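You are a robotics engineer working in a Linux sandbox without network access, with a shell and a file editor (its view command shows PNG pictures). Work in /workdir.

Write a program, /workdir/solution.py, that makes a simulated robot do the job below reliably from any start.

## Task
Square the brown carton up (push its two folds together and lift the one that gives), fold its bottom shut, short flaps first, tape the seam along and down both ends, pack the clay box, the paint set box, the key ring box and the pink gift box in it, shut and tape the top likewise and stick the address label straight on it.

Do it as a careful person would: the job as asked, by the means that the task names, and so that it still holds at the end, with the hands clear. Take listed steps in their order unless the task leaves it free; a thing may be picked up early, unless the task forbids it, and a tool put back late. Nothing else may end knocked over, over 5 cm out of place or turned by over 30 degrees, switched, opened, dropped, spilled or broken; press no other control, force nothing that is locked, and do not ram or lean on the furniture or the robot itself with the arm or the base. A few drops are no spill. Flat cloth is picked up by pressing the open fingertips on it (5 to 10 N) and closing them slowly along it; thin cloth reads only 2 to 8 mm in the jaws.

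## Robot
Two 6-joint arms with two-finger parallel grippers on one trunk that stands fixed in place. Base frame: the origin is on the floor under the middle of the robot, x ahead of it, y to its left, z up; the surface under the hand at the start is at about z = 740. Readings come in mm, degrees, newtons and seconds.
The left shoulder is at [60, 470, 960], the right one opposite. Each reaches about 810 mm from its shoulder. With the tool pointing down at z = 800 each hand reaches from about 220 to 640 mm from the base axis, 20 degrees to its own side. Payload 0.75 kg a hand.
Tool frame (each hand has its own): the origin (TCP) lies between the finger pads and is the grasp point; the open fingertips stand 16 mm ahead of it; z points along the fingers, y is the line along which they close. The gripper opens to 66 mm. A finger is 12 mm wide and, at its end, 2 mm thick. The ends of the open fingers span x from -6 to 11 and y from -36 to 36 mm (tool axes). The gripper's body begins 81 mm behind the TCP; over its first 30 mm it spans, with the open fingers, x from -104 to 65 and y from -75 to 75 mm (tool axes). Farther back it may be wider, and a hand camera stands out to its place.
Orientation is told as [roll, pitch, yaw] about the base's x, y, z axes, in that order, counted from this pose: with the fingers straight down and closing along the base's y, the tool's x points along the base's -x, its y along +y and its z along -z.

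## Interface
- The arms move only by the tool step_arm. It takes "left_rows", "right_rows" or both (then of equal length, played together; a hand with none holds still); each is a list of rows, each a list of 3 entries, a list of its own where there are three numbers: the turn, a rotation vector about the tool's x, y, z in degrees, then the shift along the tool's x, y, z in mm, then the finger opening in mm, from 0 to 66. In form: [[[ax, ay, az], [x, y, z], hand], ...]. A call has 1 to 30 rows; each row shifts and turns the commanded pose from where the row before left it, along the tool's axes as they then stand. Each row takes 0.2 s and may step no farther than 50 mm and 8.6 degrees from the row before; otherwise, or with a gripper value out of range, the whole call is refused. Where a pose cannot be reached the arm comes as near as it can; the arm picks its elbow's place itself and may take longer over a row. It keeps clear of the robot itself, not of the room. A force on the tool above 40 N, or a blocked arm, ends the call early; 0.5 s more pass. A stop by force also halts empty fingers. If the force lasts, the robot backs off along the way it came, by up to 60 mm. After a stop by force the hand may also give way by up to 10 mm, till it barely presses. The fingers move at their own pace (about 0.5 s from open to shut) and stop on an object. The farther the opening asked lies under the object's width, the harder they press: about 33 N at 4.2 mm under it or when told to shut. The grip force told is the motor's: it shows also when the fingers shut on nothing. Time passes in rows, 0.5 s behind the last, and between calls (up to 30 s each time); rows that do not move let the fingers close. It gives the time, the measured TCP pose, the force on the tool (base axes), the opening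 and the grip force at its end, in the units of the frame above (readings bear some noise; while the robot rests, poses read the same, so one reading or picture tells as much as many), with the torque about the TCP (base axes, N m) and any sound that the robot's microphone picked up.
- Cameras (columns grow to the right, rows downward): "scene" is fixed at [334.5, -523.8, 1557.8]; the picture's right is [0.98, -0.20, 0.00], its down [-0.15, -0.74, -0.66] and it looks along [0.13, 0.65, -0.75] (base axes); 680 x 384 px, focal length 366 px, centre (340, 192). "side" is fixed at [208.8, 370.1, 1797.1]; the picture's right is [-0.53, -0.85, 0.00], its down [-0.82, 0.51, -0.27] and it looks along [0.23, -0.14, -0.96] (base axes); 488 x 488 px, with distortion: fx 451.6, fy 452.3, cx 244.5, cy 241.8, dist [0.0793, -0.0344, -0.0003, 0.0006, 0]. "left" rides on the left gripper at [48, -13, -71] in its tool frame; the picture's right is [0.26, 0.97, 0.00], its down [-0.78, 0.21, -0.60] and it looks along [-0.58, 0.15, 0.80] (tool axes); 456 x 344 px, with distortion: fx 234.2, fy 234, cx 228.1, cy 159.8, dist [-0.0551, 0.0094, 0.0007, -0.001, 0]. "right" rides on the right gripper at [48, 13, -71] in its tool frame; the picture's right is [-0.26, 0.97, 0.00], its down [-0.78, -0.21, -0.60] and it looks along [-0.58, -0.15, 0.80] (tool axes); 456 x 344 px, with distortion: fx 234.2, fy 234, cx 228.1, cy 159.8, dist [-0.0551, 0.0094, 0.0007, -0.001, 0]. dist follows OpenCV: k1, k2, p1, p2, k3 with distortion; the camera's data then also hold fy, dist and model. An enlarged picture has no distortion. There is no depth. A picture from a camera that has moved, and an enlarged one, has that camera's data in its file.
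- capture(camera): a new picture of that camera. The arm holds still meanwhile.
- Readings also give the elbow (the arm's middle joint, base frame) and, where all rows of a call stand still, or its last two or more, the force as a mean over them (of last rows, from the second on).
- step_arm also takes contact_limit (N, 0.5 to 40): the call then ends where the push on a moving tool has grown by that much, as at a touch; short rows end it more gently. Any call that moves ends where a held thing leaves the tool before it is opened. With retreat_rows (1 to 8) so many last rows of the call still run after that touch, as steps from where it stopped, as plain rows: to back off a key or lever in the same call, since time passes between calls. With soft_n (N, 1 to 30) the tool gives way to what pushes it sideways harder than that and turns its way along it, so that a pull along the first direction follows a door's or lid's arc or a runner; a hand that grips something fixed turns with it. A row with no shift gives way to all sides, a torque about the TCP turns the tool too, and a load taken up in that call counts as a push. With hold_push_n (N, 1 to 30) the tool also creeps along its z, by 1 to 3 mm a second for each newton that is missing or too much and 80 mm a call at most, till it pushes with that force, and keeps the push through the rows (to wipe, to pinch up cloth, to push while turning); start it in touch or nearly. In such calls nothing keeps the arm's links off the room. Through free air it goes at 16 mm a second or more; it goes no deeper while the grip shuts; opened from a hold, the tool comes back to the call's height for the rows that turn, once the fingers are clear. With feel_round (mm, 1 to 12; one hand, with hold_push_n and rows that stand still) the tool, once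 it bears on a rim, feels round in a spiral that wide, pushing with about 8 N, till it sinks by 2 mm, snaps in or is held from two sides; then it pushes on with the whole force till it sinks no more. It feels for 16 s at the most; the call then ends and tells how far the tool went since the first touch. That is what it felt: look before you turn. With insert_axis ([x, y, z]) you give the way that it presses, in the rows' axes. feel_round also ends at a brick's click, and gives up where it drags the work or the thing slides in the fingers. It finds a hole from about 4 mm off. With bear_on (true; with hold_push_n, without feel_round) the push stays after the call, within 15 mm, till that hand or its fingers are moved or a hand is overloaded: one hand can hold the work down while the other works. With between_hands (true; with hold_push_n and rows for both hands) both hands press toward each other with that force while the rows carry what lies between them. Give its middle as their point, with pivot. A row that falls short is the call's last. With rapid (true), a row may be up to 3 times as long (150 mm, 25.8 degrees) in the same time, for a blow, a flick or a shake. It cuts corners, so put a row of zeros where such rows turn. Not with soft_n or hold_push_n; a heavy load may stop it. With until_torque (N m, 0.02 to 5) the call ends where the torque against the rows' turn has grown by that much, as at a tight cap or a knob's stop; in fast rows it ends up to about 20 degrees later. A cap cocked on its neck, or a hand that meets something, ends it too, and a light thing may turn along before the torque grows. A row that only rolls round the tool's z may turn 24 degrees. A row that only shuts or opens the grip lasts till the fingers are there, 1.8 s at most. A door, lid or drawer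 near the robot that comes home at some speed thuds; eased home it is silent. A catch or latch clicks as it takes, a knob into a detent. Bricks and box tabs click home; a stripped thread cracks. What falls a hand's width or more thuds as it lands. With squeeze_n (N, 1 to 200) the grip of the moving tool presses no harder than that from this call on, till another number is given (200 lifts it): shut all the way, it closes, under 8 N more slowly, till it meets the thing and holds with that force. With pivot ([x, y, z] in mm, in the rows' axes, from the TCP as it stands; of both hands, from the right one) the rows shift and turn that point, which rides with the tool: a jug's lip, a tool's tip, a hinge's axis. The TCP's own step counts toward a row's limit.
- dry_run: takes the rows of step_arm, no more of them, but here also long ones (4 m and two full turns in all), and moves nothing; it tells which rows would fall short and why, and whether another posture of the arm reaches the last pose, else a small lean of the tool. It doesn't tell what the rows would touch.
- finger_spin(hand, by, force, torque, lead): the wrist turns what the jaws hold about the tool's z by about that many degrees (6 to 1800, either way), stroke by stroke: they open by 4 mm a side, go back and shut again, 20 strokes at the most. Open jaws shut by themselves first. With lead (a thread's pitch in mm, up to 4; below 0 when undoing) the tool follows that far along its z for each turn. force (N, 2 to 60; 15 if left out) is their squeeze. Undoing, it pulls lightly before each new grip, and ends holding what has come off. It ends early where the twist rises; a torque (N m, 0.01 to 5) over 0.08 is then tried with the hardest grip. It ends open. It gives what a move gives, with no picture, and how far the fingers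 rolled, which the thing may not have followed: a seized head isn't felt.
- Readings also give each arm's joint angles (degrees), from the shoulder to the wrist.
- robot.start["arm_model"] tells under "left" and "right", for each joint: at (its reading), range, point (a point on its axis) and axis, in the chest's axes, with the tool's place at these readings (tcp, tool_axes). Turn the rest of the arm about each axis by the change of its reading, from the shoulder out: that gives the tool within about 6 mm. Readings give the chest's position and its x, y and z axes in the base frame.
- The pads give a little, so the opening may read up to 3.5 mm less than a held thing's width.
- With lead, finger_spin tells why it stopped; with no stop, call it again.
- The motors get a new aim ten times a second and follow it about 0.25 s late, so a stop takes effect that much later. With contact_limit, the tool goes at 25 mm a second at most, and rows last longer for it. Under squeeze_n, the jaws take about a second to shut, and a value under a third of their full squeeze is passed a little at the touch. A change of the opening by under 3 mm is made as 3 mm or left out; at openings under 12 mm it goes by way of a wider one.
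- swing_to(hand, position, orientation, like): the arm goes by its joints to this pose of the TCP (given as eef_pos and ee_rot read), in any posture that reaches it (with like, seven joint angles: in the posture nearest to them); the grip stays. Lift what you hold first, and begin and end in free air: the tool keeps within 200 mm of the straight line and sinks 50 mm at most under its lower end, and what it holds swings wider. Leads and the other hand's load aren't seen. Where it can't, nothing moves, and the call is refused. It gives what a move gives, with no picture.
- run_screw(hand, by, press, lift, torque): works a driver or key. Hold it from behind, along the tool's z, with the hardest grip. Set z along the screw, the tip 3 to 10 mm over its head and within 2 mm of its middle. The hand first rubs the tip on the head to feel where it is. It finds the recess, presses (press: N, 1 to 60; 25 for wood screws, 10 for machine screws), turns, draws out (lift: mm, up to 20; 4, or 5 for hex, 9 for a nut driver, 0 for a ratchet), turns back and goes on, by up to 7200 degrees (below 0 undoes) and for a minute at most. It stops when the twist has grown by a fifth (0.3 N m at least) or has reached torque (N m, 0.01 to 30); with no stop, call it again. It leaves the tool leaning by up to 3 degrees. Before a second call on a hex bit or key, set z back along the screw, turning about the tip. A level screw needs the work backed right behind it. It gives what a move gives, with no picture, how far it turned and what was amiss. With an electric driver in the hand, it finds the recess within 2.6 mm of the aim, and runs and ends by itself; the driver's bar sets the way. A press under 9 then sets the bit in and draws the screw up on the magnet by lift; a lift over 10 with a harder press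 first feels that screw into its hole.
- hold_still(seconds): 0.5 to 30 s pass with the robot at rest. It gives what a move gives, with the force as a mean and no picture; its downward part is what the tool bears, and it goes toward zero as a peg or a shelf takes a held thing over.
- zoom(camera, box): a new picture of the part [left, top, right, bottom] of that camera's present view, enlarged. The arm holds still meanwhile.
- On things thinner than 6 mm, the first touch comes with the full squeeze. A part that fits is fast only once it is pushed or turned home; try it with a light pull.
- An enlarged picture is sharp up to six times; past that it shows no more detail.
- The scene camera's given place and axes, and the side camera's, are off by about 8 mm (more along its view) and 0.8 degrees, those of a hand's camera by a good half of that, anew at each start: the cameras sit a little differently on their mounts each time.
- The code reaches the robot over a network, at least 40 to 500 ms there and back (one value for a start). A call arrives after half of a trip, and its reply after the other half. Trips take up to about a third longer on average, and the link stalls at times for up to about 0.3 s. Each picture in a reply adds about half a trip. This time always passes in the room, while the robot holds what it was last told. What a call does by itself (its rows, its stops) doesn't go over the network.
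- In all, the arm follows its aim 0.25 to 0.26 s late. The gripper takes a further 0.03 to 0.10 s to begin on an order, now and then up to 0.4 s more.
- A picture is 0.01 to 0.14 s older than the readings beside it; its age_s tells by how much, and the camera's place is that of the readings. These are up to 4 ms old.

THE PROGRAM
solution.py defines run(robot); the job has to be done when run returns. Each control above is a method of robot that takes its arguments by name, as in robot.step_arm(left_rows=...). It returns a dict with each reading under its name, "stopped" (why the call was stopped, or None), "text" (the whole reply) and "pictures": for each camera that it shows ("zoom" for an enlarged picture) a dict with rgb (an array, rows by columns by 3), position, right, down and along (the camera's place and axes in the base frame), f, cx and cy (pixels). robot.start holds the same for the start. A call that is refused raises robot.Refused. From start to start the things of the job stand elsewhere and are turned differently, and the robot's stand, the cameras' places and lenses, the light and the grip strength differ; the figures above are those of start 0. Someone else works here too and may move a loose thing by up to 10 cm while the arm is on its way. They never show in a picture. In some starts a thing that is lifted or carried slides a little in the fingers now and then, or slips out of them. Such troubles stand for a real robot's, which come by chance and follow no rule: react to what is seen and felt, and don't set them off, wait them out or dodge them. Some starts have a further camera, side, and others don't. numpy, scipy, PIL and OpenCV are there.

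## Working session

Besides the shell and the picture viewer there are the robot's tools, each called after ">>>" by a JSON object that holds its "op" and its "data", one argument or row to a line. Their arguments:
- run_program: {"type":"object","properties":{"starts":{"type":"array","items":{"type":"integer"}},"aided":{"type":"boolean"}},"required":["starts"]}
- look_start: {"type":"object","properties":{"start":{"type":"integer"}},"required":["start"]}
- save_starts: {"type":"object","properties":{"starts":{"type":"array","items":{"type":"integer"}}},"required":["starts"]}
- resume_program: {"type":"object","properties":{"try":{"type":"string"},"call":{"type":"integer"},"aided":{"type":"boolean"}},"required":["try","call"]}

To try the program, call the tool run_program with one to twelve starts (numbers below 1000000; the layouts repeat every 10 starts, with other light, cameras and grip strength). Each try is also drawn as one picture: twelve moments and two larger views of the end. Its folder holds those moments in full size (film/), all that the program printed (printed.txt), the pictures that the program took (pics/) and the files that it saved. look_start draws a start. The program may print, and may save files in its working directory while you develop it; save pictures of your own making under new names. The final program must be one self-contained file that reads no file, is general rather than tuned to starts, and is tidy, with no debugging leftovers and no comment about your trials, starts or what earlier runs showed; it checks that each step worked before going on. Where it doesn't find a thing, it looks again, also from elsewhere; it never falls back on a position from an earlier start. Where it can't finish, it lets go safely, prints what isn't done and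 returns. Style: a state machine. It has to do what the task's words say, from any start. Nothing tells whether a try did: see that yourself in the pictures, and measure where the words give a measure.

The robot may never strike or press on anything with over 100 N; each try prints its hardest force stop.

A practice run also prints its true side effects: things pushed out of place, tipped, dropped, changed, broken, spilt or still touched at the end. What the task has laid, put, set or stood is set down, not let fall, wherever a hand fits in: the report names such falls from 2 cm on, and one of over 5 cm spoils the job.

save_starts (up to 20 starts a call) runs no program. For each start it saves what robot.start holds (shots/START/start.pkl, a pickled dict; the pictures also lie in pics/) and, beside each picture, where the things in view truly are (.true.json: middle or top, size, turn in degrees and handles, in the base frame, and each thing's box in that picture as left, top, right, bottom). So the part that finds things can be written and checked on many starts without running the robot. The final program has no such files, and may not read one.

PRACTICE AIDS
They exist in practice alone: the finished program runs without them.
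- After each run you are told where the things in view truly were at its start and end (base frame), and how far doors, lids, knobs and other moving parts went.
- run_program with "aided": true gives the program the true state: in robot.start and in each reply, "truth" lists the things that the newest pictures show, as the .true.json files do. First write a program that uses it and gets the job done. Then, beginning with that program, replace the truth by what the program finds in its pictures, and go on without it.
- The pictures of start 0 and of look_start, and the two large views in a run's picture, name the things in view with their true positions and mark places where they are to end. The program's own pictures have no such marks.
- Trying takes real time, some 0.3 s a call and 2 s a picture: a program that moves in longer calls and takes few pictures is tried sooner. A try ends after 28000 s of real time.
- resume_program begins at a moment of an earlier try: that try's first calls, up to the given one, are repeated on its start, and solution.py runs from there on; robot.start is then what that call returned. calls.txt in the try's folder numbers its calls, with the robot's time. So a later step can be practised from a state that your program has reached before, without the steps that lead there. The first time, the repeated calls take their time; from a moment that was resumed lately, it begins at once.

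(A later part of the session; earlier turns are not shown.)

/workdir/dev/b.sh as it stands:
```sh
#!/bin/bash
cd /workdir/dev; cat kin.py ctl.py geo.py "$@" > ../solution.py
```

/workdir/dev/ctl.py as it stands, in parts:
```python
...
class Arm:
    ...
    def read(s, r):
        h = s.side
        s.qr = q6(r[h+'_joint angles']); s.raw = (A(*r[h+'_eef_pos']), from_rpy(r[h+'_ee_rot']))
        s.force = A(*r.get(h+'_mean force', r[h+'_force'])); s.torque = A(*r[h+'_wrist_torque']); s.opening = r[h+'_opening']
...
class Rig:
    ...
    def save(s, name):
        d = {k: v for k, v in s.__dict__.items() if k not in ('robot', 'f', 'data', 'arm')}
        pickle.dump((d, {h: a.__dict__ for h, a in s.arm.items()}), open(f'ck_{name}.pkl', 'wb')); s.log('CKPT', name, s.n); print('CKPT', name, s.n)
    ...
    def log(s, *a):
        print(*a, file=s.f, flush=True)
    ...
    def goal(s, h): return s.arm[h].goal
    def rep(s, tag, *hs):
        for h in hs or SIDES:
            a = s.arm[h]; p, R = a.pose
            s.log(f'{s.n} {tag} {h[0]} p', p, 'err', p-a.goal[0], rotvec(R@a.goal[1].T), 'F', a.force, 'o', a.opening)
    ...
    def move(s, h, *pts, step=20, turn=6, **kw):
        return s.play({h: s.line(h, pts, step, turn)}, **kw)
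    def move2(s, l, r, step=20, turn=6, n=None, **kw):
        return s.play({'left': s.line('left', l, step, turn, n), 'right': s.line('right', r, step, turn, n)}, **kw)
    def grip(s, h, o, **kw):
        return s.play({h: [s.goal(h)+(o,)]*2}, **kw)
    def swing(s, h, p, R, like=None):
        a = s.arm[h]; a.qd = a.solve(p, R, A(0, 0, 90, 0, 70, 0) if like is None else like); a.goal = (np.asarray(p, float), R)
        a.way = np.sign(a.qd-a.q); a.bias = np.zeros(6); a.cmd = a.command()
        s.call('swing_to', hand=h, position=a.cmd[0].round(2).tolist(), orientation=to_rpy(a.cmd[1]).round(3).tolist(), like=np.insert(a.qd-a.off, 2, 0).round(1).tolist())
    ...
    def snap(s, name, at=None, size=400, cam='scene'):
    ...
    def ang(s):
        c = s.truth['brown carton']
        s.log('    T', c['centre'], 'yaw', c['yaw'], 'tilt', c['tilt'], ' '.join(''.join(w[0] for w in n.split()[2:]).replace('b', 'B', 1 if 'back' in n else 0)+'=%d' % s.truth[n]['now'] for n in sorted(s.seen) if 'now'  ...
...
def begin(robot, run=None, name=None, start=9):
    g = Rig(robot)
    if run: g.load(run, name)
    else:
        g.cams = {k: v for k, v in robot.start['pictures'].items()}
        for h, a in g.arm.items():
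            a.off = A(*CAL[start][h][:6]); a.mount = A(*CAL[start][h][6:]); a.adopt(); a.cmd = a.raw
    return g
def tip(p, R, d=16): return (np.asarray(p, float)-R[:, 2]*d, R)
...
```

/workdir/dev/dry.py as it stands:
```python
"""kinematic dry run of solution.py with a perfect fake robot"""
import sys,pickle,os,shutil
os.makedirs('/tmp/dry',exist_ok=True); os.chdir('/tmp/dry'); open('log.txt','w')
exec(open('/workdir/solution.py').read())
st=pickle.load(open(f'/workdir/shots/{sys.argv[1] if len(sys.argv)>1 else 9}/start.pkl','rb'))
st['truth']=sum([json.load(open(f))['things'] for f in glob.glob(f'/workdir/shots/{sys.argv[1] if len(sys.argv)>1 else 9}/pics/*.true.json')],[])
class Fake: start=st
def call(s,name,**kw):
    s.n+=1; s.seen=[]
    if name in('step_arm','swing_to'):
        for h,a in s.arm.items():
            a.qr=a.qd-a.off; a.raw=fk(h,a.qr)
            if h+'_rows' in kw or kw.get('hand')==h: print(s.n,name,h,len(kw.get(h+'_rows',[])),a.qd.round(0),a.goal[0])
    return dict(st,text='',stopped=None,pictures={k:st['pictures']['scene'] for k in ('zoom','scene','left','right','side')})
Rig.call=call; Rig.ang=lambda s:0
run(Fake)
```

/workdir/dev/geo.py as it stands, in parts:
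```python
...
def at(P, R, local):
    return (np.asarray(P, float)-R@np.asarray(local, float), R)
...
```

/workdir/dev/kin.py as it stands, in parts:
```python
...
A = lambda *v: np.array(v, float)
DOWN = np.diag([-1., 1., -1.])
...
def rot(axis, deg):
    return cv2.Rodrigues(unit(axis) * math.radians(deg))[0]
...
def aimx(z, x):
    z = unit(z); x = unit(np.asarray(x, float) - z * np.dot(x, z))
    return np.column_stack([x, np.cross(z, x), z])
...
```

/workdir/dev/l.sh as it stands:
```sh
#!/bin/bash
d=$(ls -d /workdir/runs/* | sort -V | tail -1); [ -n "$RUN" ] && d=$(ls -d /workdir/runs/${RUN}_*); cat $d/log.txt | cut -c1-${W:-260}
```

View /workdir/pics/m.png

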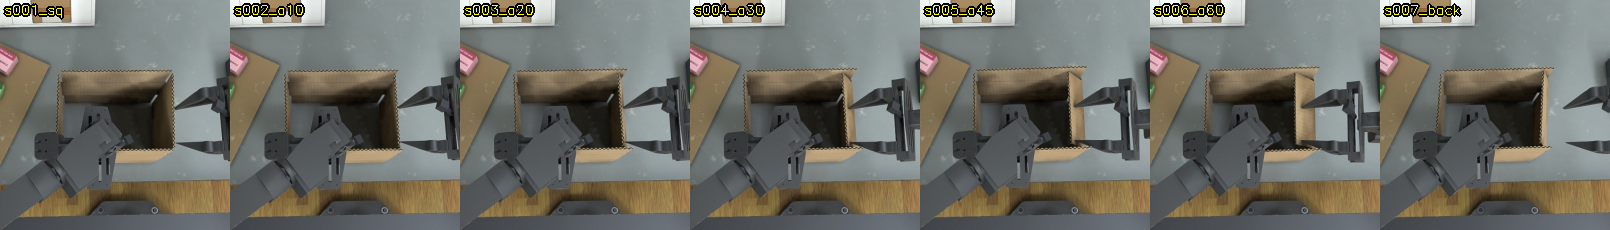

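```bash
cd /workdir/dev
cat > fold.py <<'EOF'
def sin(d): return math.sin(math.radians(d))
def cos(d): return math.cos(math.radians(d))
def push_pose(H, n, al, r, t, flip=1, out=0, side=0):
    """closed fingertips on a flap hinged at H with outward normal n"""
    e = np.cross(Z, n); R = aimx(-n*sin(t)-Z*cos(t), flip*e)
    d = out+3.5+2*abs(sin(90-t-al))
    return at(H+n*(d*cos(al)-r*sin(al))+Z*(r*cos(al)+d*sin(al))+e*side, R, (0, 0, 16))+(0,)
def fork_pose(H, n, w, al, r=45, out=0, side=0, t=65, psi=25):
    """open jaws: inner tip on the end flap, outer pad on the long flap at side w"""
    f = -n*cos(psi)-w*sin(psi); R = aimx(f*sin(t)-Z*cos(t), -Z)
    s = np.sign(R[:, 1]@w); d = out+3.5+6*abs(sin(90-t-al))
    return at(H+n*(d*cos(al)-r*sin(al))+Z*(r*cos(al)+d*sin(al))+w*(78.5-66*cos(psi)+side), R, (0, -s*33, 16))+(66,)
EOF
cat > t22.py <<'EOF'
def run(robot):
    g = begin(robot, '029', 'stand'); C = A(400, 40, 930)
    def look(n): g.rep(n); g.snap(n, C, 480, cam='side'); g.ang()
    P = A(379, 211, 908); RL = rot(Z, -15.7)@DOWN
    g.move('left', tip(P+Z*105, RL)+(30,), tip(P, RL), step=12); g.grip('left', 0); look('held')
    Q = A(400, 141.5, 908)
    g.move('left', tip(P+Z*10, RL), tip(Q+Z*10, DOWN), tip(Q, DOWN), step=8, turn=3); look('moved')
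    g.save('held')
    H = A(400, -80, 913.5); n = -Y; w = X
    s = fork_pose(H, n, w, 0, out=10, side=80)
    g.swing('right', s[0]+Z*70-Y*30, s[1], like=A(50, 0, 100, 30, 70, 90))
    g.move('right', s, step=10); look('at')
    g.move('right', fork_pose(H, n, w, 0, out=6, side=-3), step=6); look('sq')
    last = 0
    for al in (25, 50, 75):
        g.move('right', *[fork_pose(H, n, w, a, out=-3, side=-3-min(a, 20)*.3) for a in np.arange(last+5, al+1, 5)]); look(f'a{al}'); last = al
    g.move('right', *[fork_pose(H, n, w, a, out=5, side=3) for a in np.arange(70, 20, -5)], fork_pose(H, n, w, 0, out=50, side=3)); look('back')
    g.save('first')
    fl = 1
    g.move('right', push_pose(H, n, 10, 50, 35, fl, out=50), push_pose(H, n, 30, 40, 35, fl)); look('on')
    last = 30
    for al in (90, 110, 130):
        g.move('right', *[push_pose(H, n, a, 40, np.interp(a, [90, 130], [35, 22]), fl, out=-2) for a in np.arange(last+5, al+1, 5)]); look(f'b{al}')
        g.move('right', *[push_pose(H, n, a, 40, 35, fl) for a in np.arange(al-5, 45, -5)]); look(f'r{al}'); last = 50
    g.save('free')
EOF
./b.sh fold.py t22.py; python3 dry.py 9 | cut -c1-100
```

```text
64 step_arm left 23 [39. 14. 98. -0. 68. 23.] [379. 211. 924.]
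65 step_arm left 2 [39. 14. 98. -0. 68. 23.] [379. 211. 924.]
67 step_arm left 14 [44. 26. 80. -0. 74. 44.] [400.  141.5 924. ]
CKPT held 68
69 swing_to right 0 [ 18.  57.  25.  66. 100. -85.] [ 534.7 -125.2 1035.3]
70 step_arm right 8 [ 21.  60.  31.  65.  93. -93.] [534.7 -95.2 965.3]
72 step_arm right 14 [  25.   39.   72.   66.   82. -109.] [451.7 -91.2 965.3]
74 step_arm right 5 [  28.   41.   69.   67.   79. -107.] [445.7 -60.6 961.3]
76 step_arm right 5 [  29.   43.   67.   68.   78. -107.] [445.7 -46.7 951.5]
78 step_arm right 5 [  30.   45.   66.   68.   77. -107.] [445.7 -37.  936.8]
80 step_arm right 14 [  20.   37.   76.   65.   85. -113.] [ 457.7 -135.2  965.3]
CKPT first 81
82 step_arm right 18 [  40.   20.   89.   34.   53. -157.] [400.  -72.9 963.4]
84 step_arm right 12 [  42.   25.   88.   35.   48. -157.] [400.  -49.2 929.3]
86 step_arm right 8 [  41.   22.   87.   34.   52. -156.] [400.  -60.9 955.1]
88 step_arm right 12 [  44.   27.   84.   26.   52. -149.] [400.  -49.  916.7]
90 step_arm right 13 [  41.   22.   87.   34.   52. -156.] [400.  -60.9 955.1]
92 step_arm right 16 [  45.   29.   80.   19.   56. -143.] [400.  -53.3 905.1]
94 step_arm right 18 [  41.   22.   87.   34.   52. -156.] [400.  -60.9 955.1]
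CKPT free 95
```

>>> {"op": "resume_program", "data": {
  "try": "runs/029_start9",
  "call": 63,
  "aided": true
}}

```text
start 9: the program ran to its end; ended at 152 s after 32 calls; force stops 0; side effects: carton left is still touched; carton left bottom is still touched; picture: runs/034_start9/film.png
truly, at the start (base frame, mm): brown carton middle [430.0, 100.0, 742.0], turned -90.0 degrees; clay box middle [344.0, 476.0, 765.0], turned 67.0 degrees; brown carton inside top [385.0, 100.0, 818.0], turned -90.0 degrees; paint set box middle [415.0, 441.0, 763.0], turned 60.0 degrees; key ring box middle [487.0, 406.0, 761.0], turned 70.0 degrees; pink gift box middle [559.0, 371.0, 767.0], turned 57.0 degrees; address label middle [469.0, -250.0, 815.0], turned -90.0 degrees; brown carton back bottom flap middle [341.0, -50.0, 751.0], turned to 0.0 degrees (shut 90.0, open 0.0); brown carton back wall middle [430.0, -50.0, 751.0], turned to 178.0 degrees (shut 90.0, open 0.0); brown carton front bottom flap middle [341.0, 100.0, 742.0], turned to 0.0 degrees (shut 90.0, open 0.0); brown carton left bottom flap middle [345.0, 135.0, 748.0], turned to 0.0 degrees (shut 90.0, open 0.0); order ware board middle [449.0, 419.0, 744.0], turned 64.0 degrees; brown carton left wall middle [430.0, 135.0, 748.0], turned to 2.0 degrees (shut 90.0, open 0.0); door lever middle [89.0, 671.0, 1021.0], turned to -0.0 degrees (shut 0.0, open 40.0); brown carton back top flap middle [519.0, -50.0, 751.0], turned to 0.0 degrees (shut 90.0, open 0.0); brown carton front top flap middle [519.0, 100.0, 742.0], turned to 0.0 degrees (shut 90.0, open 0.0)
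truly, at the end (base frame, mm): brown carton middle [378.0, 47.0, 866.0], turned -62.0 degrees; clay box middle [344.0, 476.0, 765.0], turned 67.0 degrees; brown carton inside top [446.0, 84.0, 911.0], turned -62.0 degrees; paint set box middle [415.0, 441.0, 763.0], turned 60.0 degrees; key ring box middle [487.0, 406.0, 761.0], turned 70.0 degrees; pink gift box middle [559.0, 371.0, 767.0], turned 57.0 degrees; address label middle [469.0, -250.0, 815.0], turned -90.0 degrees; brown carton left bottom flap middle [403.0, 147.0, 951.0], turned to 0.4 degrees (shut 90.0, open 0.0); brown carton left wall middle [403.0, 147.0, 866.0], turned to 61.5 degrees (shut 90.0, open 0.0); brown carton front bottom flap middle [378.0, 48.0, 955.0], turned to 0.6 degrees (shut 90.0, open 0.0); brown carton right bottom flap middle [507.0, -50.0, 951.0], turned to 0.8 degrees (shut 90.0, open 0.0); brown carton right wall middle [507.0, -51.0, 866.0], turned to 61.5 degrees (shut 90.0, open 0.0); brown carton left top flap middle [403.0, 147.0, 782.0], turned to 0.0 degrees (shut 90.0, open 0.0); brown carton back bottom flap middle [532.0, 49.0, 955.0], turned to -1.2 degrees (shut 90.0, open 0.0); brown carton back wall middle [531.0, 49.0, 866.0], turned to 118.5 degrees (shut 90.0, open 0.0); brown carton front top flap middle [378.0, 47.0, 778.0], turned to 0.2 degrees (shut 90.0, open 0.0)
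truly, parts that move: brown carton back bottom flap turns from 90 (shut) to 0 (open) degrees: 0 at the start, -5.2 to 0.3 on the way, -1.2 at the end; brown carton back wall turns from 90 (shut) to 0 (open) degrees: 178 at the start, 85.4 to 178 on the way, 118.5 at the end; brown carton front bottom flap turns from 90 (shut) to 0 (open) degrees: 0 at the start, 0 to 0.6 on the way, 0.6 at the end; brown carton left bottom flap turns from 90 (shut) to 0 (open) degrees: 0 at the start, -1 to 1.3 on the way, 0.4 at the end; brown carton left wall turns from 90 (shut) to 0 (open) degrees: 2 at the start, 2 to 94.6 on the way, 61.5 at the end; door lever turns from 0 (shut) to 40 (open) degrees: -0 at the start, -0 to -0 on the way, -0 at the end; brown carton back top flap turns from 90 (shut) to 0 (open) degrees: 0 at the start, 0 to 0.1 on the way, 0.1 at the end; brown carton front top flap turns from 90 (shut) to 0 (open) degrees: 0 at the start, 0 to 1.4 on the way, 0.2 at the end
CKPT held 68
CKPT first 81
CKPT free 95
```

```bash
cd /workdir/dev; ./l.sh | grep -v ' l p' | cut -c1-220; python3 mos.py 7 230 's0*.jpg'
```

```text
65 held r p [ 298.6 -351.  1051. ] err [-1.4 -1.   1. ] [ 0.   0.  -0.1] F [ 2.   1.1 -0.1] o 65.9
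    T [304.0, 121.0, 867.0] yaw -90.0 tilt 90 Bbf=0 Btf=0 Bw=105 fbf=0 ftf=1 lbf=0 ltf=0 lw=74 rbf=0
67 moved r p [ 298.5 -351.1 1051.4] err [-1.5 -1.1  1.4] [ 0.1 -0.  -0.1] F [ 2.7  0.5 -0.7] o 65.9
    T [355.0, 37.0, 868.0] yaw -74.0 tilt 90 Bbf=0 Btf=0 Bw=105 fbf=0 ftf=1 lbf=-1 ltf=0 lw=74 rbf=0
CKPT held 68
70 at r p [534.4 -97.2 964.6] err [-0.4 -1.9 -0.6] [-0.3  0.4 -0. ] F [-16.1  -7.2   0.5] o 65.9
    T [355.0, 37.0, 867.0] yaw -74.0 tilt 90 Bbf=0 Bw=105 fbf=0 ftf=1 lbf=0 ltf=0 lw=74 rbf=0 rw=74
72 sq r p [459.  -97.8 963.3] err [ 7.3 -6.6 -1.9] [-0.2 -0.2 -0.9] F [14.   4.2 -3. ] o 65.9
    T [331.0, 33.0, 867.0] yaw -87.0 tilt 90 Bbf=0 Bw=92 fbf=0 lbf=0 ltf=0 lw=87 rbf=0 rtf=0 rw=87
74 a25 r p [462.7 -80.5 962.5] err [ 17.  -19.8   1.3] [-0.3 -0.2 -2.3] F [ -8.6 -11.3   3. ] o 65.5
    T [337.0, 33.0, 867.0] yaw -87.0 tilt 90 Bbf=0 Bw=85 fbf=0 lbf=0 ltf=0 lw=94 rbf=0 rtf=0 rw=94
76 a50 r p [472.2 -72.3 960.1] err [ 26.5 -25.7   8.6] [ 0.5 -0.8 -3.4] F [ -8.3 -14.1   6. ] o 65.4
    T [343.0, 31.0, 866.0] yaw -85.0 tilt 90 Bbf=-1 Bw=85 fbf=0 lbf=0 ltf=0 lw=94 rbf=0 rtf=0 rw=94
78 a75 r p [478.6 -66.8 951.6] err [ 32.9 -29.8  14.8] [ 1.6 -2.3 -3.6] F [ -6.5 -16.2  10.3] o 65.5
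    T [347.0, 32.0, 866.0] yaw -83.0 tilt 90 Bbf=-5 Bw=86 fbf=0 lbf=0 ltf=0 lw=93 rbf=4 rtf=0 rw=93
80 back r p [ 457.7 -135.6  965. ] err [ 0.  -0.4 -0.3] [-0.2 -0.1 -0.1] F [12.   5.  -3.3] o 65.9
    T [338.0, 33.0, 869.0] yaw -83.0 tilt 90 Bbf=-1 Bw=96 fbf=0 lbf=1 ltf=0 lw=83 rbf=-1 rtf=0 rw=83
CKPT first 81
82 on r p [408.8 -81.2 962.9] err [ 8.8 -8.2 -0.5] [-0.4  0.1 -1.2] F [-5.6 -9.5  1.8] o 0.0
    T [348.0, 36.0, 868.0] yaw -78.0 tilt 90 Bbf=-1 Bw=101 fbf=0 lbf=1 ltf=0 lw=78 rbf=6 rtf=0 rw=78
84 b90 r p [400.7 -48.6 930.3] err [0.7 0.6 1. ] [ 0.2 -0.2  0.2] F [2.  0.3 3.4] o 0.0
    T [375.0, 48.0, 866.0] yaw -64.0 tilt 90 Bbf=-1 Bw=117 fbf=0 lbf=0 ltf=0 lw=62 rbf=0 rtf=0 rw=62
86 r90 r p [400.  -59.6 954.4] err [-0.   1.3 -0.7] [ 0.1  0.1 -0. ] F [ 7.   8.7 -3.2] o 0.0
    T [375.0, 47.0, 866.0] yaw -64.0 tilt 90 Bbf=-1 Bw=117 fbf=0 ftf=0 lbf=0 ltf=0 lw=62 rbf=0 rw=62
88 b110 r p [400.1 -50.3 917.7] err [ 0.1 -1.3  1. ] [ 0.2 -0.3 -0.1] F [-8.  -8.2  0.3] o 0.0
    T [376.0, 47.0, 866.0] yaw -63.0 tilt 90 Bbf=-1 Bw=117 fbf=0 lbf=0 ltf=0 lw=62 rbf=0 rtf=0 rw=62
90 r110 r p [399.8 -60.5 954.8] err [-0.2  0.4 -0.3] [ 0.  -0.1 -0.1] F [ 9.4  8.7 -3.5] o 0.0
    T [377.0, 47.0, 866.0] yaw -63.0 tilt 90 Bbf=-1 Bw=117 fbf=0 ftf=0 lbf=0 ltf=0 lw=62 rbf=0 rw=62
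92 b130 r p [402.9 -54.6 907.1] err [ 2.9 -1.4  1.9] [ 0.2 -0.1 -0.1] F [-7.6 -8.5 -0.2] o 0.0
    T [378.0, 47.0, 866.0] yaw -62.0 tilt 90 Bbf=-1 fbf=0 ftf=0 lbf=0 ltf=0 lw=61 rbf=0 rtf=0 rw=61
94 r130 r p [399.8 -59.9 954.5] err [-0.2  1.  -0.6] [-0.2  0.2  0.2] F [ 6.3  6.7 -3.5] o 0.0
    T [378.0, 47.0, 866.0] yaw -62.0 tilt 90 Bbf=-1 Bw=118 fbf=0 ftf=0 lbf=0 ltf=0 lw=61 rbf=0 rw=61
CKPT free 95
/workdir/runs/034_start9 15 (690, 1610, 3)
```

View /workdir/pics/m.png

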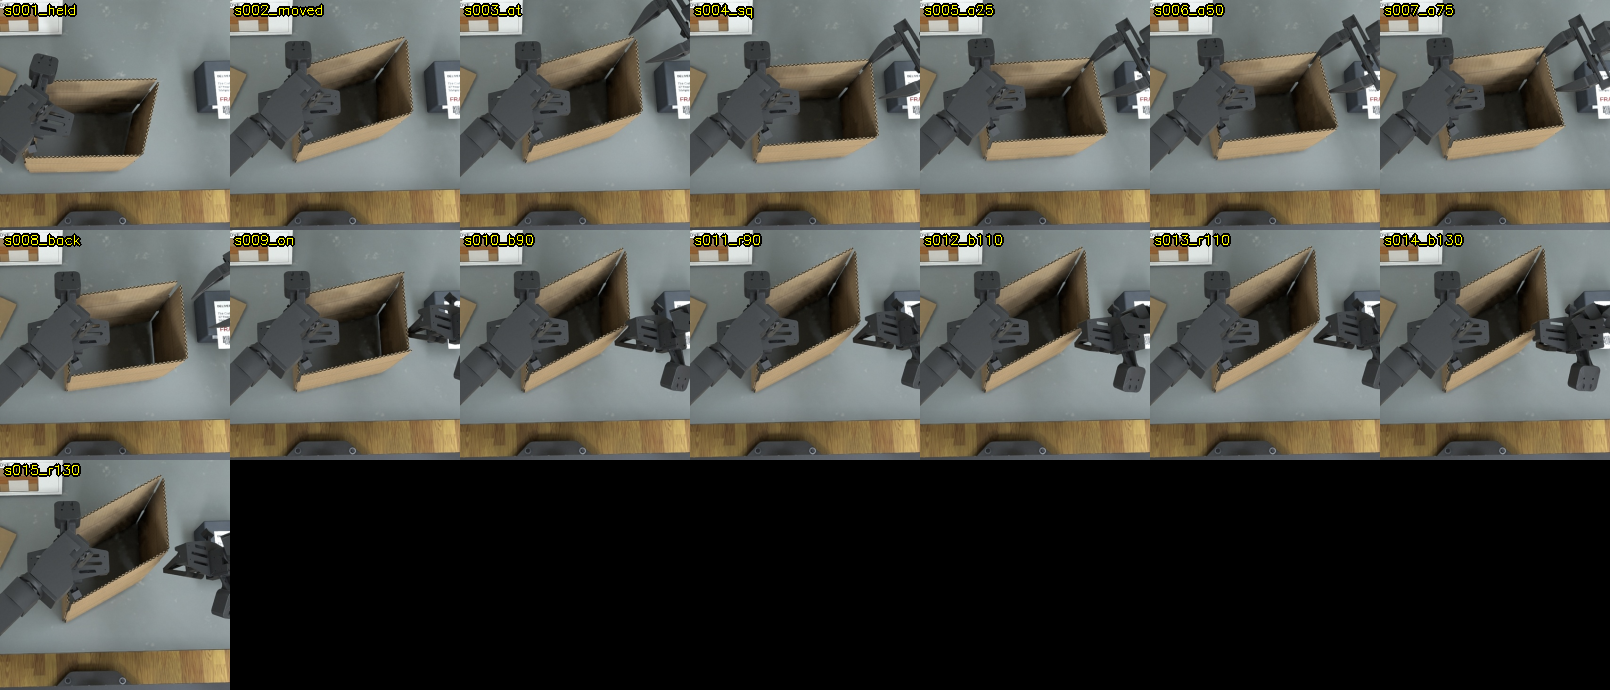

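```bash
cd /workdir/dev; sed -i 's/t=65, psi=25/t=65, psi=35/' fold.py; python3 - <<'EOF'
s=open('t22.py').read()
s=s.replace("tip(Q+Z*10, DOWN), tip(Q, DOWN)","tip(Q+Z*10, RL), tip(Q, RL)")
s=s.replace("s = fork_pose(H, n, w, 0, out=10, side=80)","s = fork_pose(H, n, w, 0, out=14, side=15)")
s=s.replace("g.move('right', s, step=10); look('at')","g.move('right', s, fork_pose(H, n, w, 0, out=14), step=8); look('at')\n    g.move('left', tip(Q, DOWN), turn=2)")
s=s.replace("fork_pose(H, n, w, 0, out=6, side=-3)","fork_pose(H, n, w, 0, out=2, side=-3)")
open('t22.py','w').write(s)
EOF
./b.sh fold.py t22.py; python3 dry.py 9 | cut -c1-100 | sed -n '5,12p'
```

```text
69 swing_to right 0 [ 21.  45.  46.  64. 102. -98.] [ 474.8 -123.  1035.3]
70 step_arm right 12 [  24.   47.   56.   63.   94. -107.] [459.8 -93.  965.3]
72 step_arm left 8 [44. 26. 80. -0. 74. 44.] [400.  141.5 924. ]
73 step_arm right 3 [  26.   48.   55.   64.   93. -106.] [456.8 -81.  965.3]
75 step_arm right 5 [  28.   50.   52.   64.   91. -103.] [450.8 -54.4 961.3]
77 step_arm right 5 [  30.   53.   49.   64.   90. -102.] [450.8 -40.4 951.5]
79 step_arm right 5 [  30.   55.   47.   65.   89. -103.] [450.8 -30.8 936.8]
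81 step_arm right 14 [  21.   45.   61.   62.   96. -110.] [ 462.8 -129.   965.3]
```

>>> {"op": "resume_program", "data": {
  "try": "runs/029_start9",
  "call": 63,
  "aided": true
}}

```text
start 9: the program ran to its end; ended at 152 s after 33 calls; force stops 0; side effects: carton left is still touched; carton left bottom is still touched; picture: runs/035_start9/film.png
truly, at the start (base frame, mm): brown carton middle [430.0, 100.0, 742.0], turned -90.0 degrees; clay box middle [344.0, 476.0, 765.0], turned 67.0 degrees; brown carton inside top [385.0, 100.0, 818.0], turned -90.0 degrees; paint set box middle [415.0, 441.0, 763.0], turned 60.0 degrees; key ring box middle [487.0, 406.0, 761.0], turned 70.0 degrees; pink gift box middle [559.0, 371.0, 767.0], turned 57.0 degrees; address label middle [469.0, -250.0, 815.0], turned -90.0 degrees; brown carton back bottom flap middle [341.0, -50.0, 751.0], turned to 0.0 degrees (shut 90.0, open 0.0); brown carton back wall middle [430.0, -50.0, 751.0], turned to 178.0 degrees (shut 90.0, open 0.0); brown carton front bottom flap middle [341.0, 100.0, 742.0], turned to 0.0 degrees (shut 90.0, open 0.0); brown carton left bottom flap middle [345.0, 135.0, 748.0], turned to 0.0 degrees (shut 90.0, open 0.0); order ware board middle [449.0, 419.0, 744.0], turned 64.0 degrees; brown carton left wall middle [430.0, 135.0, 748.0], turned to 2.0 degrees (shut 90.0, open 0.0); door lever middle [89.0, 671.0, 1021.0], turned to -0.0 degrees (shut 0.0, open 40.0); brown carton back top flap middle [519.0, -50.0, 751.0], turned to 0.0 degrees (shut 90.0, open 0.0); brown carton front top flap middle [519.0, 100.0, 742.0], turned to 0.0 degrees (shut 90.0, open 0.0)
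truly, at the end (base frame, mm): brown carton middle [330.0, 34.0, 866.0], turned -87.0 degrees; clay box middle [344.0, 476.0, 765.0], turned 67.0 degrees; brown carton inside top [407.0, 38.0, 911.0], turned -87.0 degrees; paint set box middle [415.0, 441.0, 763.0], turned 60.0 degrees; key ring box middle [487.0, 406.0, 761.0], turned 70.0 degrees; pink gift box middle [559.0, 371.0, 767.0], turned 57.0 degrees; address label middle [469.0, -250.0, 815.0], turned -90.0 degrees; brown carton left bottom flap middle [402.0, 146.0, 951.0], turned to -0.0 degrees (shut 90.0, open 0.0); brown carton right bottom flap middle [412.0, -43.0, 931.0], turned to 62.4 degrees (shut 90.0, open 0.0); brown carton left wall middle [402.0, 146.0, 866.0], turned to 87.5 degrees (shut 90.0, open 0.0); brown carton right wall middle [412.0, -77.0, 866.0], turned to 87.5 degrees (shut 90.0, open 0.0); brown carton front bottom flap middle [330.0, 34.0, 955.0], turned to 0.1 degrees (shut 90.0, open 0.0); brown carton back bottom flap middle [485.0, 35.0, 955.0], turned to -1.5 degrees (shut 90.0, open 0.0); brown carton left top flap middle [402.0, 146.0, 782.0], turned to 0.0 degrees (shut 90.0, open 0.0); brown carton back wall middle [484.0, 35.0, 866.0], turned to 92.5 degrees (shut 90.0, open 0.0); brown carton right top flap middle [412.0, -77.0, 782.0], turned to -0.0 degrees (shut 90.0, open 0.0)
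truly, parts that move: brown carton back bottom flap turns from 90 (shut) to 0 (open) degrees: 0 at the start, -1.5 to 1.5 on the way, -1.5 at the end; brown carton back wall turns from 90 (shut) to 0 (open) degrees: 178 at the start, 90.5 to 178 on the way, 92.5 at the end; brown carton front bottom flap turns from 90 (shut) to 0 (open) degrees: 0 at the start, 0 to 0.1 on the way, 0.1 at the end; brown carton left bottom flap turns from 90 (shut) to 0 (open) degrees: 0 at the start, -0.9 to 0 on the way, -0 at the end; brown carton left wall turns from 90 (shut) to 0 (open) degrees: 2 at the start, 2 to 89.5 on the way, 87.5 at the end; door lever turns from 0 (shut) to 40 (open) degrees: -0 at the start, -0 to -0 on the way, -0 at the end; brown carton back top flap turns from 90 (shut) to 0 (open) degrees: 0 at the start, 0 to 0.1 on the way, 0.1 at the end; brown carton front top flap turns from 90 (shut) to 0 (open) degrees: 0 at the start, 0 to 1.4 on the way, 0.2 at the end
CKPT held 68
CKPT first 82
CKPT free 96
```

```bash
cd /workdir/dev; ./l.sh | grep -v ' l p' | cut -c1-220; python3 mos.py 7 230 's0*.jpg'
```

```text
65 held r p [ 298.6 -351.  1051. ] err [-1.4 -1.   1. ] [ 0.   0.  -0.1] F [ 2.   1.1 -0.1] o 65.9
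    T [304.0, 121.0, 867.0] yaw -90.0 tilt 90 Bbf=0 Btf=0 Bw=105 fbf=0 ftf=1 lbf=0 ltf=0 lw=74 rbf=0
67 moved r p [ 298.5 -351.1 1051.4] err [-1.5 -1.1  1.4] [ 0.1 -0.  -0.1] F [ 2.7  0.5 -0.7] o 65.9
    T [327.0, 52.0, 868.0] yaw -90.0 tilt 90 Bbf=0 Btf=0 Bw=105 fbf=0 ftf=1 lbf=0 ltf=0 lw=74 rbf=0
CKPT held 68
70 at r p [460.  -93.5 963.2] err [ 0.2 -0.6 -2.1] [-0.1  0.2  0.1] F [17.2  8.1 -1.6] o 65.9
    T [327.0, 52.0, 867.0] yaw -90.0 tilt 90 Bbf=0 Bw=105 fbf=0 ftf=1 lbf=0 ltf=0 lw=74 rbf=0 rw=74
73 sq r p [458.4 -84.1 966.6] err [ 1.6 -3.1  1.3] [-0.3 -0.3 -0.1] F [-11.8  -7.2   0.9] o 65.9
    T [322.0, 34.0, 866.0] yaw -91.0 tilt 90 Bbf=0 Bw=91 fbf=0 lbf=0 ltf=0 lw=88 rbf=0 rtf=0 rw=88
75 a25 r p [461.6 -66.1 962.1] err [ 10.8 -11.7   0.9] [-0.5 -0.3 -1. ] F [-12.3 -11.8   1.8] o 65.9
    T [325.0, 35.0, 867.0] yaw -90.0 tilt 90 Bbf=0 Bw=91 fbf=0 lbf=0 ltf=0 lw=89 rbf=11 rtf=0 rw=89
77 a50 r p [467.1 -58.2 956.5] err [ 16.3 -17.8   5. ] [-0.3 -0.4 -2. ] F [-12.1 -14.4   4.4] o 65.9
    T [328.0, 34.0, 867.0] yaw -89.0 tilt 90 Bbf=0 Bw=91 fbf=0 lbf=0 ltf=0 lw=89 rbf=22 rtf=0 rw=89
79 a75 r p [468.4 -47.4 947.6] err [ 17.6 -16.6  10.8] [ 0.2 -0.2 -2.6] F [ -6.2 -10.2   7. ] o 65.9
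    T [329.0, 34.0, 866.0] yaw -88.0 tilt 90 Bbf=0 Bw=91 fbf=0 lbf=0 ltf=0 lw=89 rbf=50 rtf=0 rw=89
81 back r p [ 464.2 -128.7  963.9] err [ 1.4  0.3 -1.4] [0.2 0.  0. ] F [16.6  6.6 -3.1] o 65.9
    T [324.0, 34.0, 866.0] yaw -90.0 tilt 90 Bbf=1 Bw=90 fbf=0 ftf=0 lbf=0 ltf=0 lw=89 rbf=23 rw=89
CKPT first 82
83 on r p [400.2 -74.8 961.6] err [ 0.2 -1.9 -1.8] [-0.1  0.  -0.1] F [-6.9 -7.8  0.9] o 0.0
    T [325.0, 34.0, 866.0] yaw -90.0 tilt 90 Bbf=1 Bw=90 fbf=0 lbf=0 ltf=0 lw=89 rbf=25 rtf=0 rw=89
85 b90 r p [408.9 -52.6 937.4] err [ 8.9 -3.4  8.2] [ 0.8 -0.7 -0.9] F [-3.9 -6.   8.3] o 0.0
    T [329.0, 34.0, 866.0] yaw -88.0 tilt 90 Bbf=-1 Bw=92 fbf=0 lbf=0 ltf=0 lw=87 rbf=75 rtf=0 rw=87
87 r90 r p [402.2 -61.5 955.8] err [ 2.2 -0.6  0.6] [ 0.  -0.4 -0.2] F [ 9.   8.8 -1.1] o 0.0
    T [327.0, 34.0, 866.0] yaw -88.0 tilt 90 Bbf=-1 Bw=92 fbf=0 lbf=0 ltf=0 lw=88 rbf=45 rtf=0 rw=88
89 b110 r p [405.1 -47.6 924. ] err [5.1 1.4 7.3] [ 1.  -0.8 -0.4] F [-3.6 -4.3  4.4] o 0.0
    T [329.0, 34.0, 866.0] yaw -88.0 tilt 90 Bbf=-1 Bw=92 fbf=0 lbf=0 ltf=0 lw=87 rbf=98 rtf=0 rw=87
91 r110 r p [400.7 -59.9 954.6] err [ 0.7  1.  -0.5] [ 0.1 -0.1  0.3] F [ 8.2  9.2 -2.5] o 0.0
    T [329.0, 34.0, 866.0] yaw -88.0 tilt 90 Bbf=-1 Bw=92 fbf=0 lbf=0 ltf=0 lw=87 rbf=50 rtf=0 rw=87
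93 b130 r p [401.6 -49.5 911.8] err [1.6 3.7 6.7] [ 1.2 -0.5 -0.1] F [-5.4 -5.5  2.8] o 0.0
    T [330.0, 34.0, 866.0] yaw -87.0 tilt 90 Bbf=-1 Bw=92 fbf=0 lbf=0 ltf=0 lw=87 rbf=119 rtf=0 rw=87
95 r130 r p [400.2 -59.9 954.7] err [ 0.2  1.  -0.5] [ 0.   0.1 -0.1] F [ 8.8  9.  -1.7] o 0.0
    T [330.0, 34.0, 866.0] yaw -87.0 tilt 90 Bbf=-1 Bw=92 fbf=0 lbf=0 ltf=0 lw=87 rbf=62 rtf=0 rw=87
CKPT free 96
/workdir/runs/035_start9 15 (690, 1610, 3)
```

View /workdir/pics/m.png

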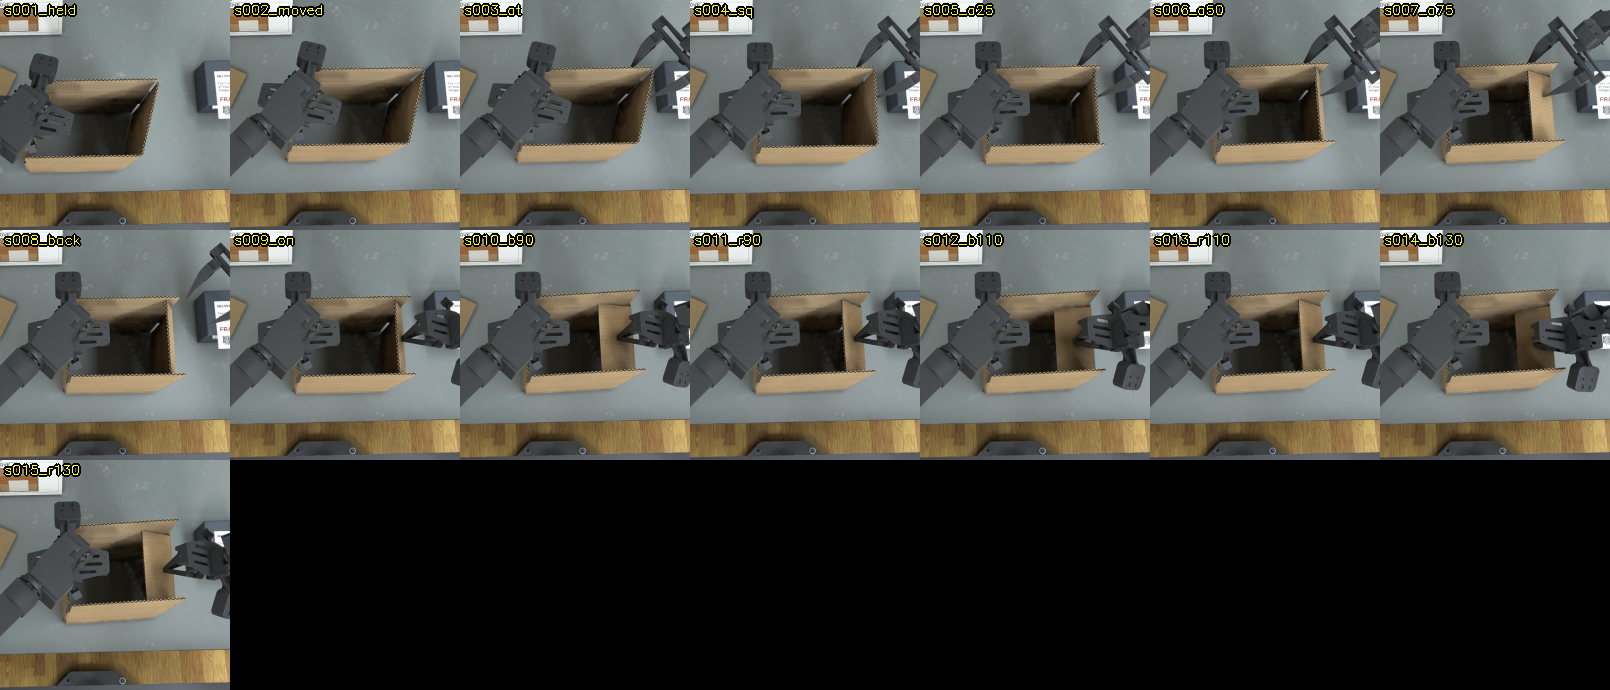

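```bash
cd /workdir/dev
cat >> fold.py <<'EOF'
def frame(g):
    """standing carton from truth: centre on the table, unit vector toward the 'left' end, unit vector toward the back wall"""
    c = g.truth['brown carton']; e = rot(Z, c['yaw']+180)@X; w = np.cross(e, Z)
    return A(*c['centre'][:2], 0)+w*76.75, e, w
def two_pose(H, n, al, r, t, out=0, side=0, flip=1):
    """open jaws, both tips on the flap"""
    R = aimx(-n*sin(t)-Z*cos(t), -flip*(n*cos(t)-Z*sin(t))); d = out+3.5+6*abs(sin(90-t-al))
    return at(H+n*(d*cos(al)-r*sin(al))+Z*(r*cos(al)+d*sin(al))+np.cross(Z, n)*side, R, (0, 0, 16))+(66,)
EOF
cat > t23.py <<'EOF'
def run(robot):
    g = begin(robot, '035', 'free'); C = A(400, 40, 930)
    def look(n): g.rep(n); g.snap(n, C, 480, cam='side'); g.ang()
    O, e, w = frame(g)
    g.move('right', (g.goal('right')[0]+A(0, -40, 80),))
    g.grip('left', 24); g.move('left', (g.goal('left')[0]+Z*50,), (g.goal('left')[0]+A(-20, 100, 130),))
    RR = aimx(-Z*cos(10)+e*sin(10), e); P = O-w*76.75-e*5+Z*914
    g.move('right', tip(P+Z*100-e*40, rot(w, 0)@aimx(-Z*cos(25)+e*sin(25), e))+(24,), tip(P+Z*60-e*10, aimx(-Z*cos(20)+e*sin(20), e)), tip(P, RR), step=12); g.grip('right', 0); look('held')
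    H = O+e*110+Z*913.5
    g.move('left', push_pose(H, e, 0, 90, 40, 1, out=40), push_pose(H, e, 0, 45, 40, 1, out=6)); look('at')
    g.move('left', *[push_pose(H, e, a, np.interp(a, [0, 60], [45, 40]), np.interp(a, [0, 90, 140], [40, 35, 18]), 1, out=-3) for a in np.arange(5, 146, 5)]); look('in')
    g.move('left', *[push_pose(H, e, a, 40, np.interp(a, [0, 90, 140], [40, 35, 18]), 1) for a in np.arange(140, 40, -10)], push_pose(H, e, 20, 80, 40, 1, out=80)); look('out')
    g.save('shorts')
    O2 = A(410, 0, 0); T = rot(Z, 62)
    path = [tip(O+(O2-O)*k+rot(Z, 62*k)@(P-O)+Z*dz, rot(Z, 62*k)@RR) for k, dz in ((0, 10), (.25, 10), (.5, 10), (.75, 10), (1, 10), (1, 0))]
    g.move('right', *path, step=10, turn=3); g.grip('right', 24)
    g.move('right', (g.goal('right')[0]+Z*90,)); look('turned')
    g.save('turned')
    O, e, w = frame(g)
    def both(al, r=50, out=0, t=50): return [two_pose(O+s*w*75+Z*917, s*w, al, r, t, out, flip=1) for s in (1, -1)]
    def go(ws, **kw): g.move2([x[0] for x in ws], [x[1] for x in ws], **kw)
    g.move('right', (g.goal('right')[0]-w*80+Z*10,))
    s = both(0, 100, 40)
    g.swing('left', *s[0][:2], like=A(30, 0, 100, 30, 70, 0)); g.swing('right', *s[1][:2], like=A(30, 0, 100, 30, 70, 0))
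    go([s, both(0, out=10)]); look('lat')
    last = 0
    for al in (40, 95):
        go([both(a, out=-6) for a in np.arange(last+5, al+1, 5)]); look(f'l{al}'); last = al
    g.save('longs')
    go([both(a) for a in np.arange(85, 20, -10)]); look('rel')
    g.save('rel')
EOF
./b.sh fold.py t23.py; python3 dry.py 9 | cut -c1-100
```

```text
97 step_arm right 5 [  37.   13.   84.   31.   63. -153.] [ 400.  -100.9 1035.1]
98 step_arm left 2 [44. 26. 80. -0. 74. 44.] [400.  141.5 924. ]
99 step_arm left 10 [36.  6. 83. -0. 90. 36.] [ 380.   241.5 1054. ]Traceback (most recent call last):
  File "/workdir/dev/dry.py", line 16, in <module>
    run(Fake)
    ~~~^^^^^^
  File "<string>", line 289, in run
  File "<string>", line 162, in move
  File "<string>", line 144, in play
  File "<string>", line 100, in row
Unreachable: right jump [  39.5   14.5   82.2   29.3   64.8 -166.6] [  40.5   14.9   81.4 -151.4  -65.3    8.9]
```

```bash
cd /workdir/dev; python3 - <<'EOF'
s=open('t23.py').read()
s=s.replace("    g.move('right', tip(P+Z*100-e*40, rot(w, 0)@aimx(-Z*cos(25)+e*sin(25), e))+(24,),","    g.swing('right', *tip(P+Z*110-e*40, aimx(-Z*cos(25)+e*sin(25), e)), like=A(50, 0, 100, 30, 70, 120))\n    g.move('right', tip(P+Z*100-e*40, aimx(-Z*cos(25)+e*sin(25), e))+(24,),")
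open('t23.py','w').write(s)
EOF
./b.sh fold.py t23.py; python3 dry.py 9 | cut -c1-100
```

```text
97 step_arm right 5 [  37.   13.   84.   31.   63. -153.] [ 400.  -100.9 1035.1]
98 step_arm left 2 [44. 26. 80. -0. 74. 44.] [400.  141.5 924. ]
99 step_arm left 10 [36.  6. 83. -0. 90. 36.] [ 380.   241.5 1054. ]
100 swing_to right 0 [ 53.  20.  70.  17.  71. 137.] [ 332.7  -17.7 1038.5]
101 step_arm right 12 [ 59.  39.  56.   6.  77. 146.] [330.4  26.2 929.8]
102 step_arm right 2 [ 59.  39.  56.   6.  77. 146.] [330.4  26.2 929.8]
104 step_arm left 10 [ 27.   8. 106.  45.  52.   6.] [399.8 169.2 970.8]
106 step_arm left 29 [40. 22. 93. 16. 53. 34.] [401.9 127.9 897.3]
108 step_arm left 16 [ 22.   1. 104.  41.  63.  10.] [ 397.6  210.1 1029.8]
CKPT shorts 109
110 step_arm right 26 [47. 36. 62. 10. 85. 71.] [384.6 -72.8 929.8]
111 step_arm right 2 [47. 36. 62. 10. 85. 71.] [384.6 -72.8 929.8]
112 step_arm right 5 [ 47.  37.  44.  10. 103.  74.] [ 384.6  -72.8 1019.8]
CKPT turned 113
114 step_arm right 5 [54. 22. 66. 10. 94. 79.] [ 304.7  -77.  1029.8]Traceback (most recent call last):
  File "/workdir/dev/dry.py", line 16, in <module>
    run(Fake)
    ~~~^^^^^^
  File "<string>", line 306, in run
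  File "<string>", line 168, in swing
  File "<string>", line 94, in solve
Unreachable: left [ 541.1   45.1 1027.3] [-0.8 -0.  -0.6]
```

```bash
cd /workdir/dev; python3 - <<'EOF'
s=open('t23.py').read()
s=s.replace("    O, e, w = frame(g)\n    def both","    g.log(frame(g)); O, e, w = O2, T@e, T@w\n    def both")
open('t23.py','w').write(s)
EOF
./b.sh fold.py t23.py; python3 dry.py 9 | cut -c1-100 | tail -14
```

```text
CKPT turned 113
114 step_arm right 5 [44. 17. 73.  9. 93. 69.] [ 350.8 -145.4 1029.8]
115 swing_to left 0 [24. 34. 60. 50. 88. 86.] [ 466.9  122.  1027.3]
116 swing_to right 0 [ 42.  -6. 117.  41.  27. 128.] [ 353.1 -122.  1027.3]
117 step_arm left 4 [27. 36. 67. 51. 80. 82.] [454.2  94.8 977.3]
117 step_arm right 4 [ 44.   3. 117.  54.  20. 114.] [365.8 -94.8 977.3]
119 step_arm left 9 [33. 37. 66. 52. 75. 84.] [432.5  48.2 964. ]
119 step_arm right 9 [ 47.  13. 107.  49.  18. 121.] [387.5 -48.2 964. ]
121 step_arm left 11 [35. 40. 69. 53. 71. 81.] [425.7  33.7 925.3]
121 step_arm right 11 [ 48.  19. 106.  63.  15. 106.] [394.3 -33.7 925.3]
CKPT longs 122
123 step_arm left 7 [31. 36. 66. 51. 78. 84.] [439.9  64.1 974.7]
123 step_arm right 7 [ 46.   9. 110.  49.  19. 121.] [380.1 -64.1 974.7]
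CKPT rel 124
```

>>> {"op": "resume_program", "data": {
  "try": "runs/035_start9",
  "call": 96,
  "aided": true
}}

```text
start 9: the program ran to its end; ended at 204 s after 28 calls; force stops 0; side effects: carton back bottom is still touched; carton front bottom is still touched; picture: runs/036_start9/film.png
truly, at the start (base frame, mm): brown carton middle [430.0, 100.0, 742.0], turned -90.0 degrees; clay box middle [344.0, 476.0, 765.0], turned 67.0 degrees; brown carton inside top [385.0, 100.0, 818.0], turned -90.0 degrees; paint set box middle [415.0, 441.0, 763.0], turned 60.0 degrees; key ring box middle [487.0, 406.0, 761.0], turned 70.0 degrees; pink gift box middle [559.0, 371.0, 767.0], turned 57.0 degrees; address label middle [469.0, -250.0, 815.0], turned -90.0 degrees; brown carton back bottom flap middle [341.0, -50.0, 751.0], turned to 0.0 degrees (shut 90.0, open 0.0); brown carton back wall middle [430.0, -50.0, 751.0], turned to 178.0 degrees (shut 90.0, open 0.0); brown carton front bottom flap middle [341.0, 100.0, 742.0], turned to 0.0 degrees (shut 90.0, open 0.0); brown carton left bottom flap middle [345.0, 135.0, 748.0], turned to 0.0 degrees (shut 90.0, open 0.0); order ware board middle [449.0, 419.0, 744.0], turned 64.0 degrees; brown carton left wall middle [430.0, 135.0, 748.0], turned to 2.0 degrees (shut 90.0, open 0.0); door lever middle [89.0, 671.0, 1021.0], turned to -0.0 degrees (shut 0.0, open 40.0); brown carton back top flap middle [519.0, -50.0, 751.0], turned to 0.0 degrees (shut 90.0, open 0.0); brown carton front top flap middle [519.0, 100.0, 742.0], turned to 0.0 degrees (shut 90.0, open 0.0)
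truly, at the end (base frame, mm): brown carton middle [378.0, -23.0, 867.0], turned -25.0 degrees; clay box middle [344.0, 476.0, 765.0], turned 67.0 degrees; brown carton inside top [410.0, 46.0, 911.0], turned -25.0 degrees; paint set box middle [415.0, 441.0, 763.0], turned 60.0 degrees; key ring box middle [487.0, 406.0, 761.0], turned 70.0 degrees; pink gift box middle [559.0, 371.0, 767.0], turned 57.0 degrees; address label middle [469.0, -250.0, 815.0], turned -90.0 degrees; brown carton front bottom flap middle [378.0, -22.0, 956.0], turned to 1.7 degrees (shut 90.0, open 0.0); brown carton back bottom flap middle [446.0, 113.0, 955.0], turned to 1.7 degrees (shut 90.0, open 0.0); brown carton back wall middle [447.0, 114.0, 866.0], turned to 92.1 degrees (shut 90.0, open 0.0); brown carton right bottom flap middle [483.0, 14.0, 931.0], turned to 62.4 degrees (shut 90.0, open 0.0); brown carton right wall middle [514.0, -2.0, 867.0], turned to 87.9 degrees (shut 90.0, open 0.0); brown carton left bottom flap middle [341.0, 77.0, 931.0], turned to 62.1 degrees (shut 90.0, open 0.0); brown carton back top flap middle [447.0, 114.0, 778.0], turned to -0.2 degrees (shut 90.0, open 0.0); brown carton front top flap middle [378.0, -23.0, 778.0], turned to 1.3 degrees (shut 90.0, open 0.0); brown carton left wall middle [311.0, 92.0, 867.0], turned to 87.9 degrees (shut 90.0, open 0.0)
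truly, parts that move: brown carton back bottom flap turns from 90 (shut) to 0 (open) degrees: 0 at the start, -1.5 to 5.7 on the way, 1.7 at the end; brown carton back wall turns from 90 (shut) to 0 (open) degrees: 178 at the start, 90.1 to 178 on the way, 92.1 at the end; brown carton front bottom flap turns from 90 (shut) to 0 (open) degrees: 0 at the start, -0.5 to 5.7 on the way, 1.7 at the end; brown carton left bottom flap turns from 90 (shut) to 0 (open) degrees: 0 at the start, -1.4 to 119.6 on the way, 62.1 at the end; brown carton left wall turns from 90 (shut) to 0 (open) degrees: 2 at the start, 2 to 89.9 on the way, 87.9 at the end; door lever turns from 0 (shut) to 40 (open) degrees: -0 at the start, -0 to -0 on the way, -0 at the end; brown carton back top flap turns from 90 (shut) to 0 (open) degrees: 0 at the start, -0.2 to 3.7 on the way, -0.2 at the end; brown carton front top flap turns from 90 (shut) to 0 (open) degrees: 0 at the start, -0.6 to 2 on the way, 1.3 at the end
CKPT shorts 109
CKPT turned 113
CKPT longs 122
CKPT rel 124
```

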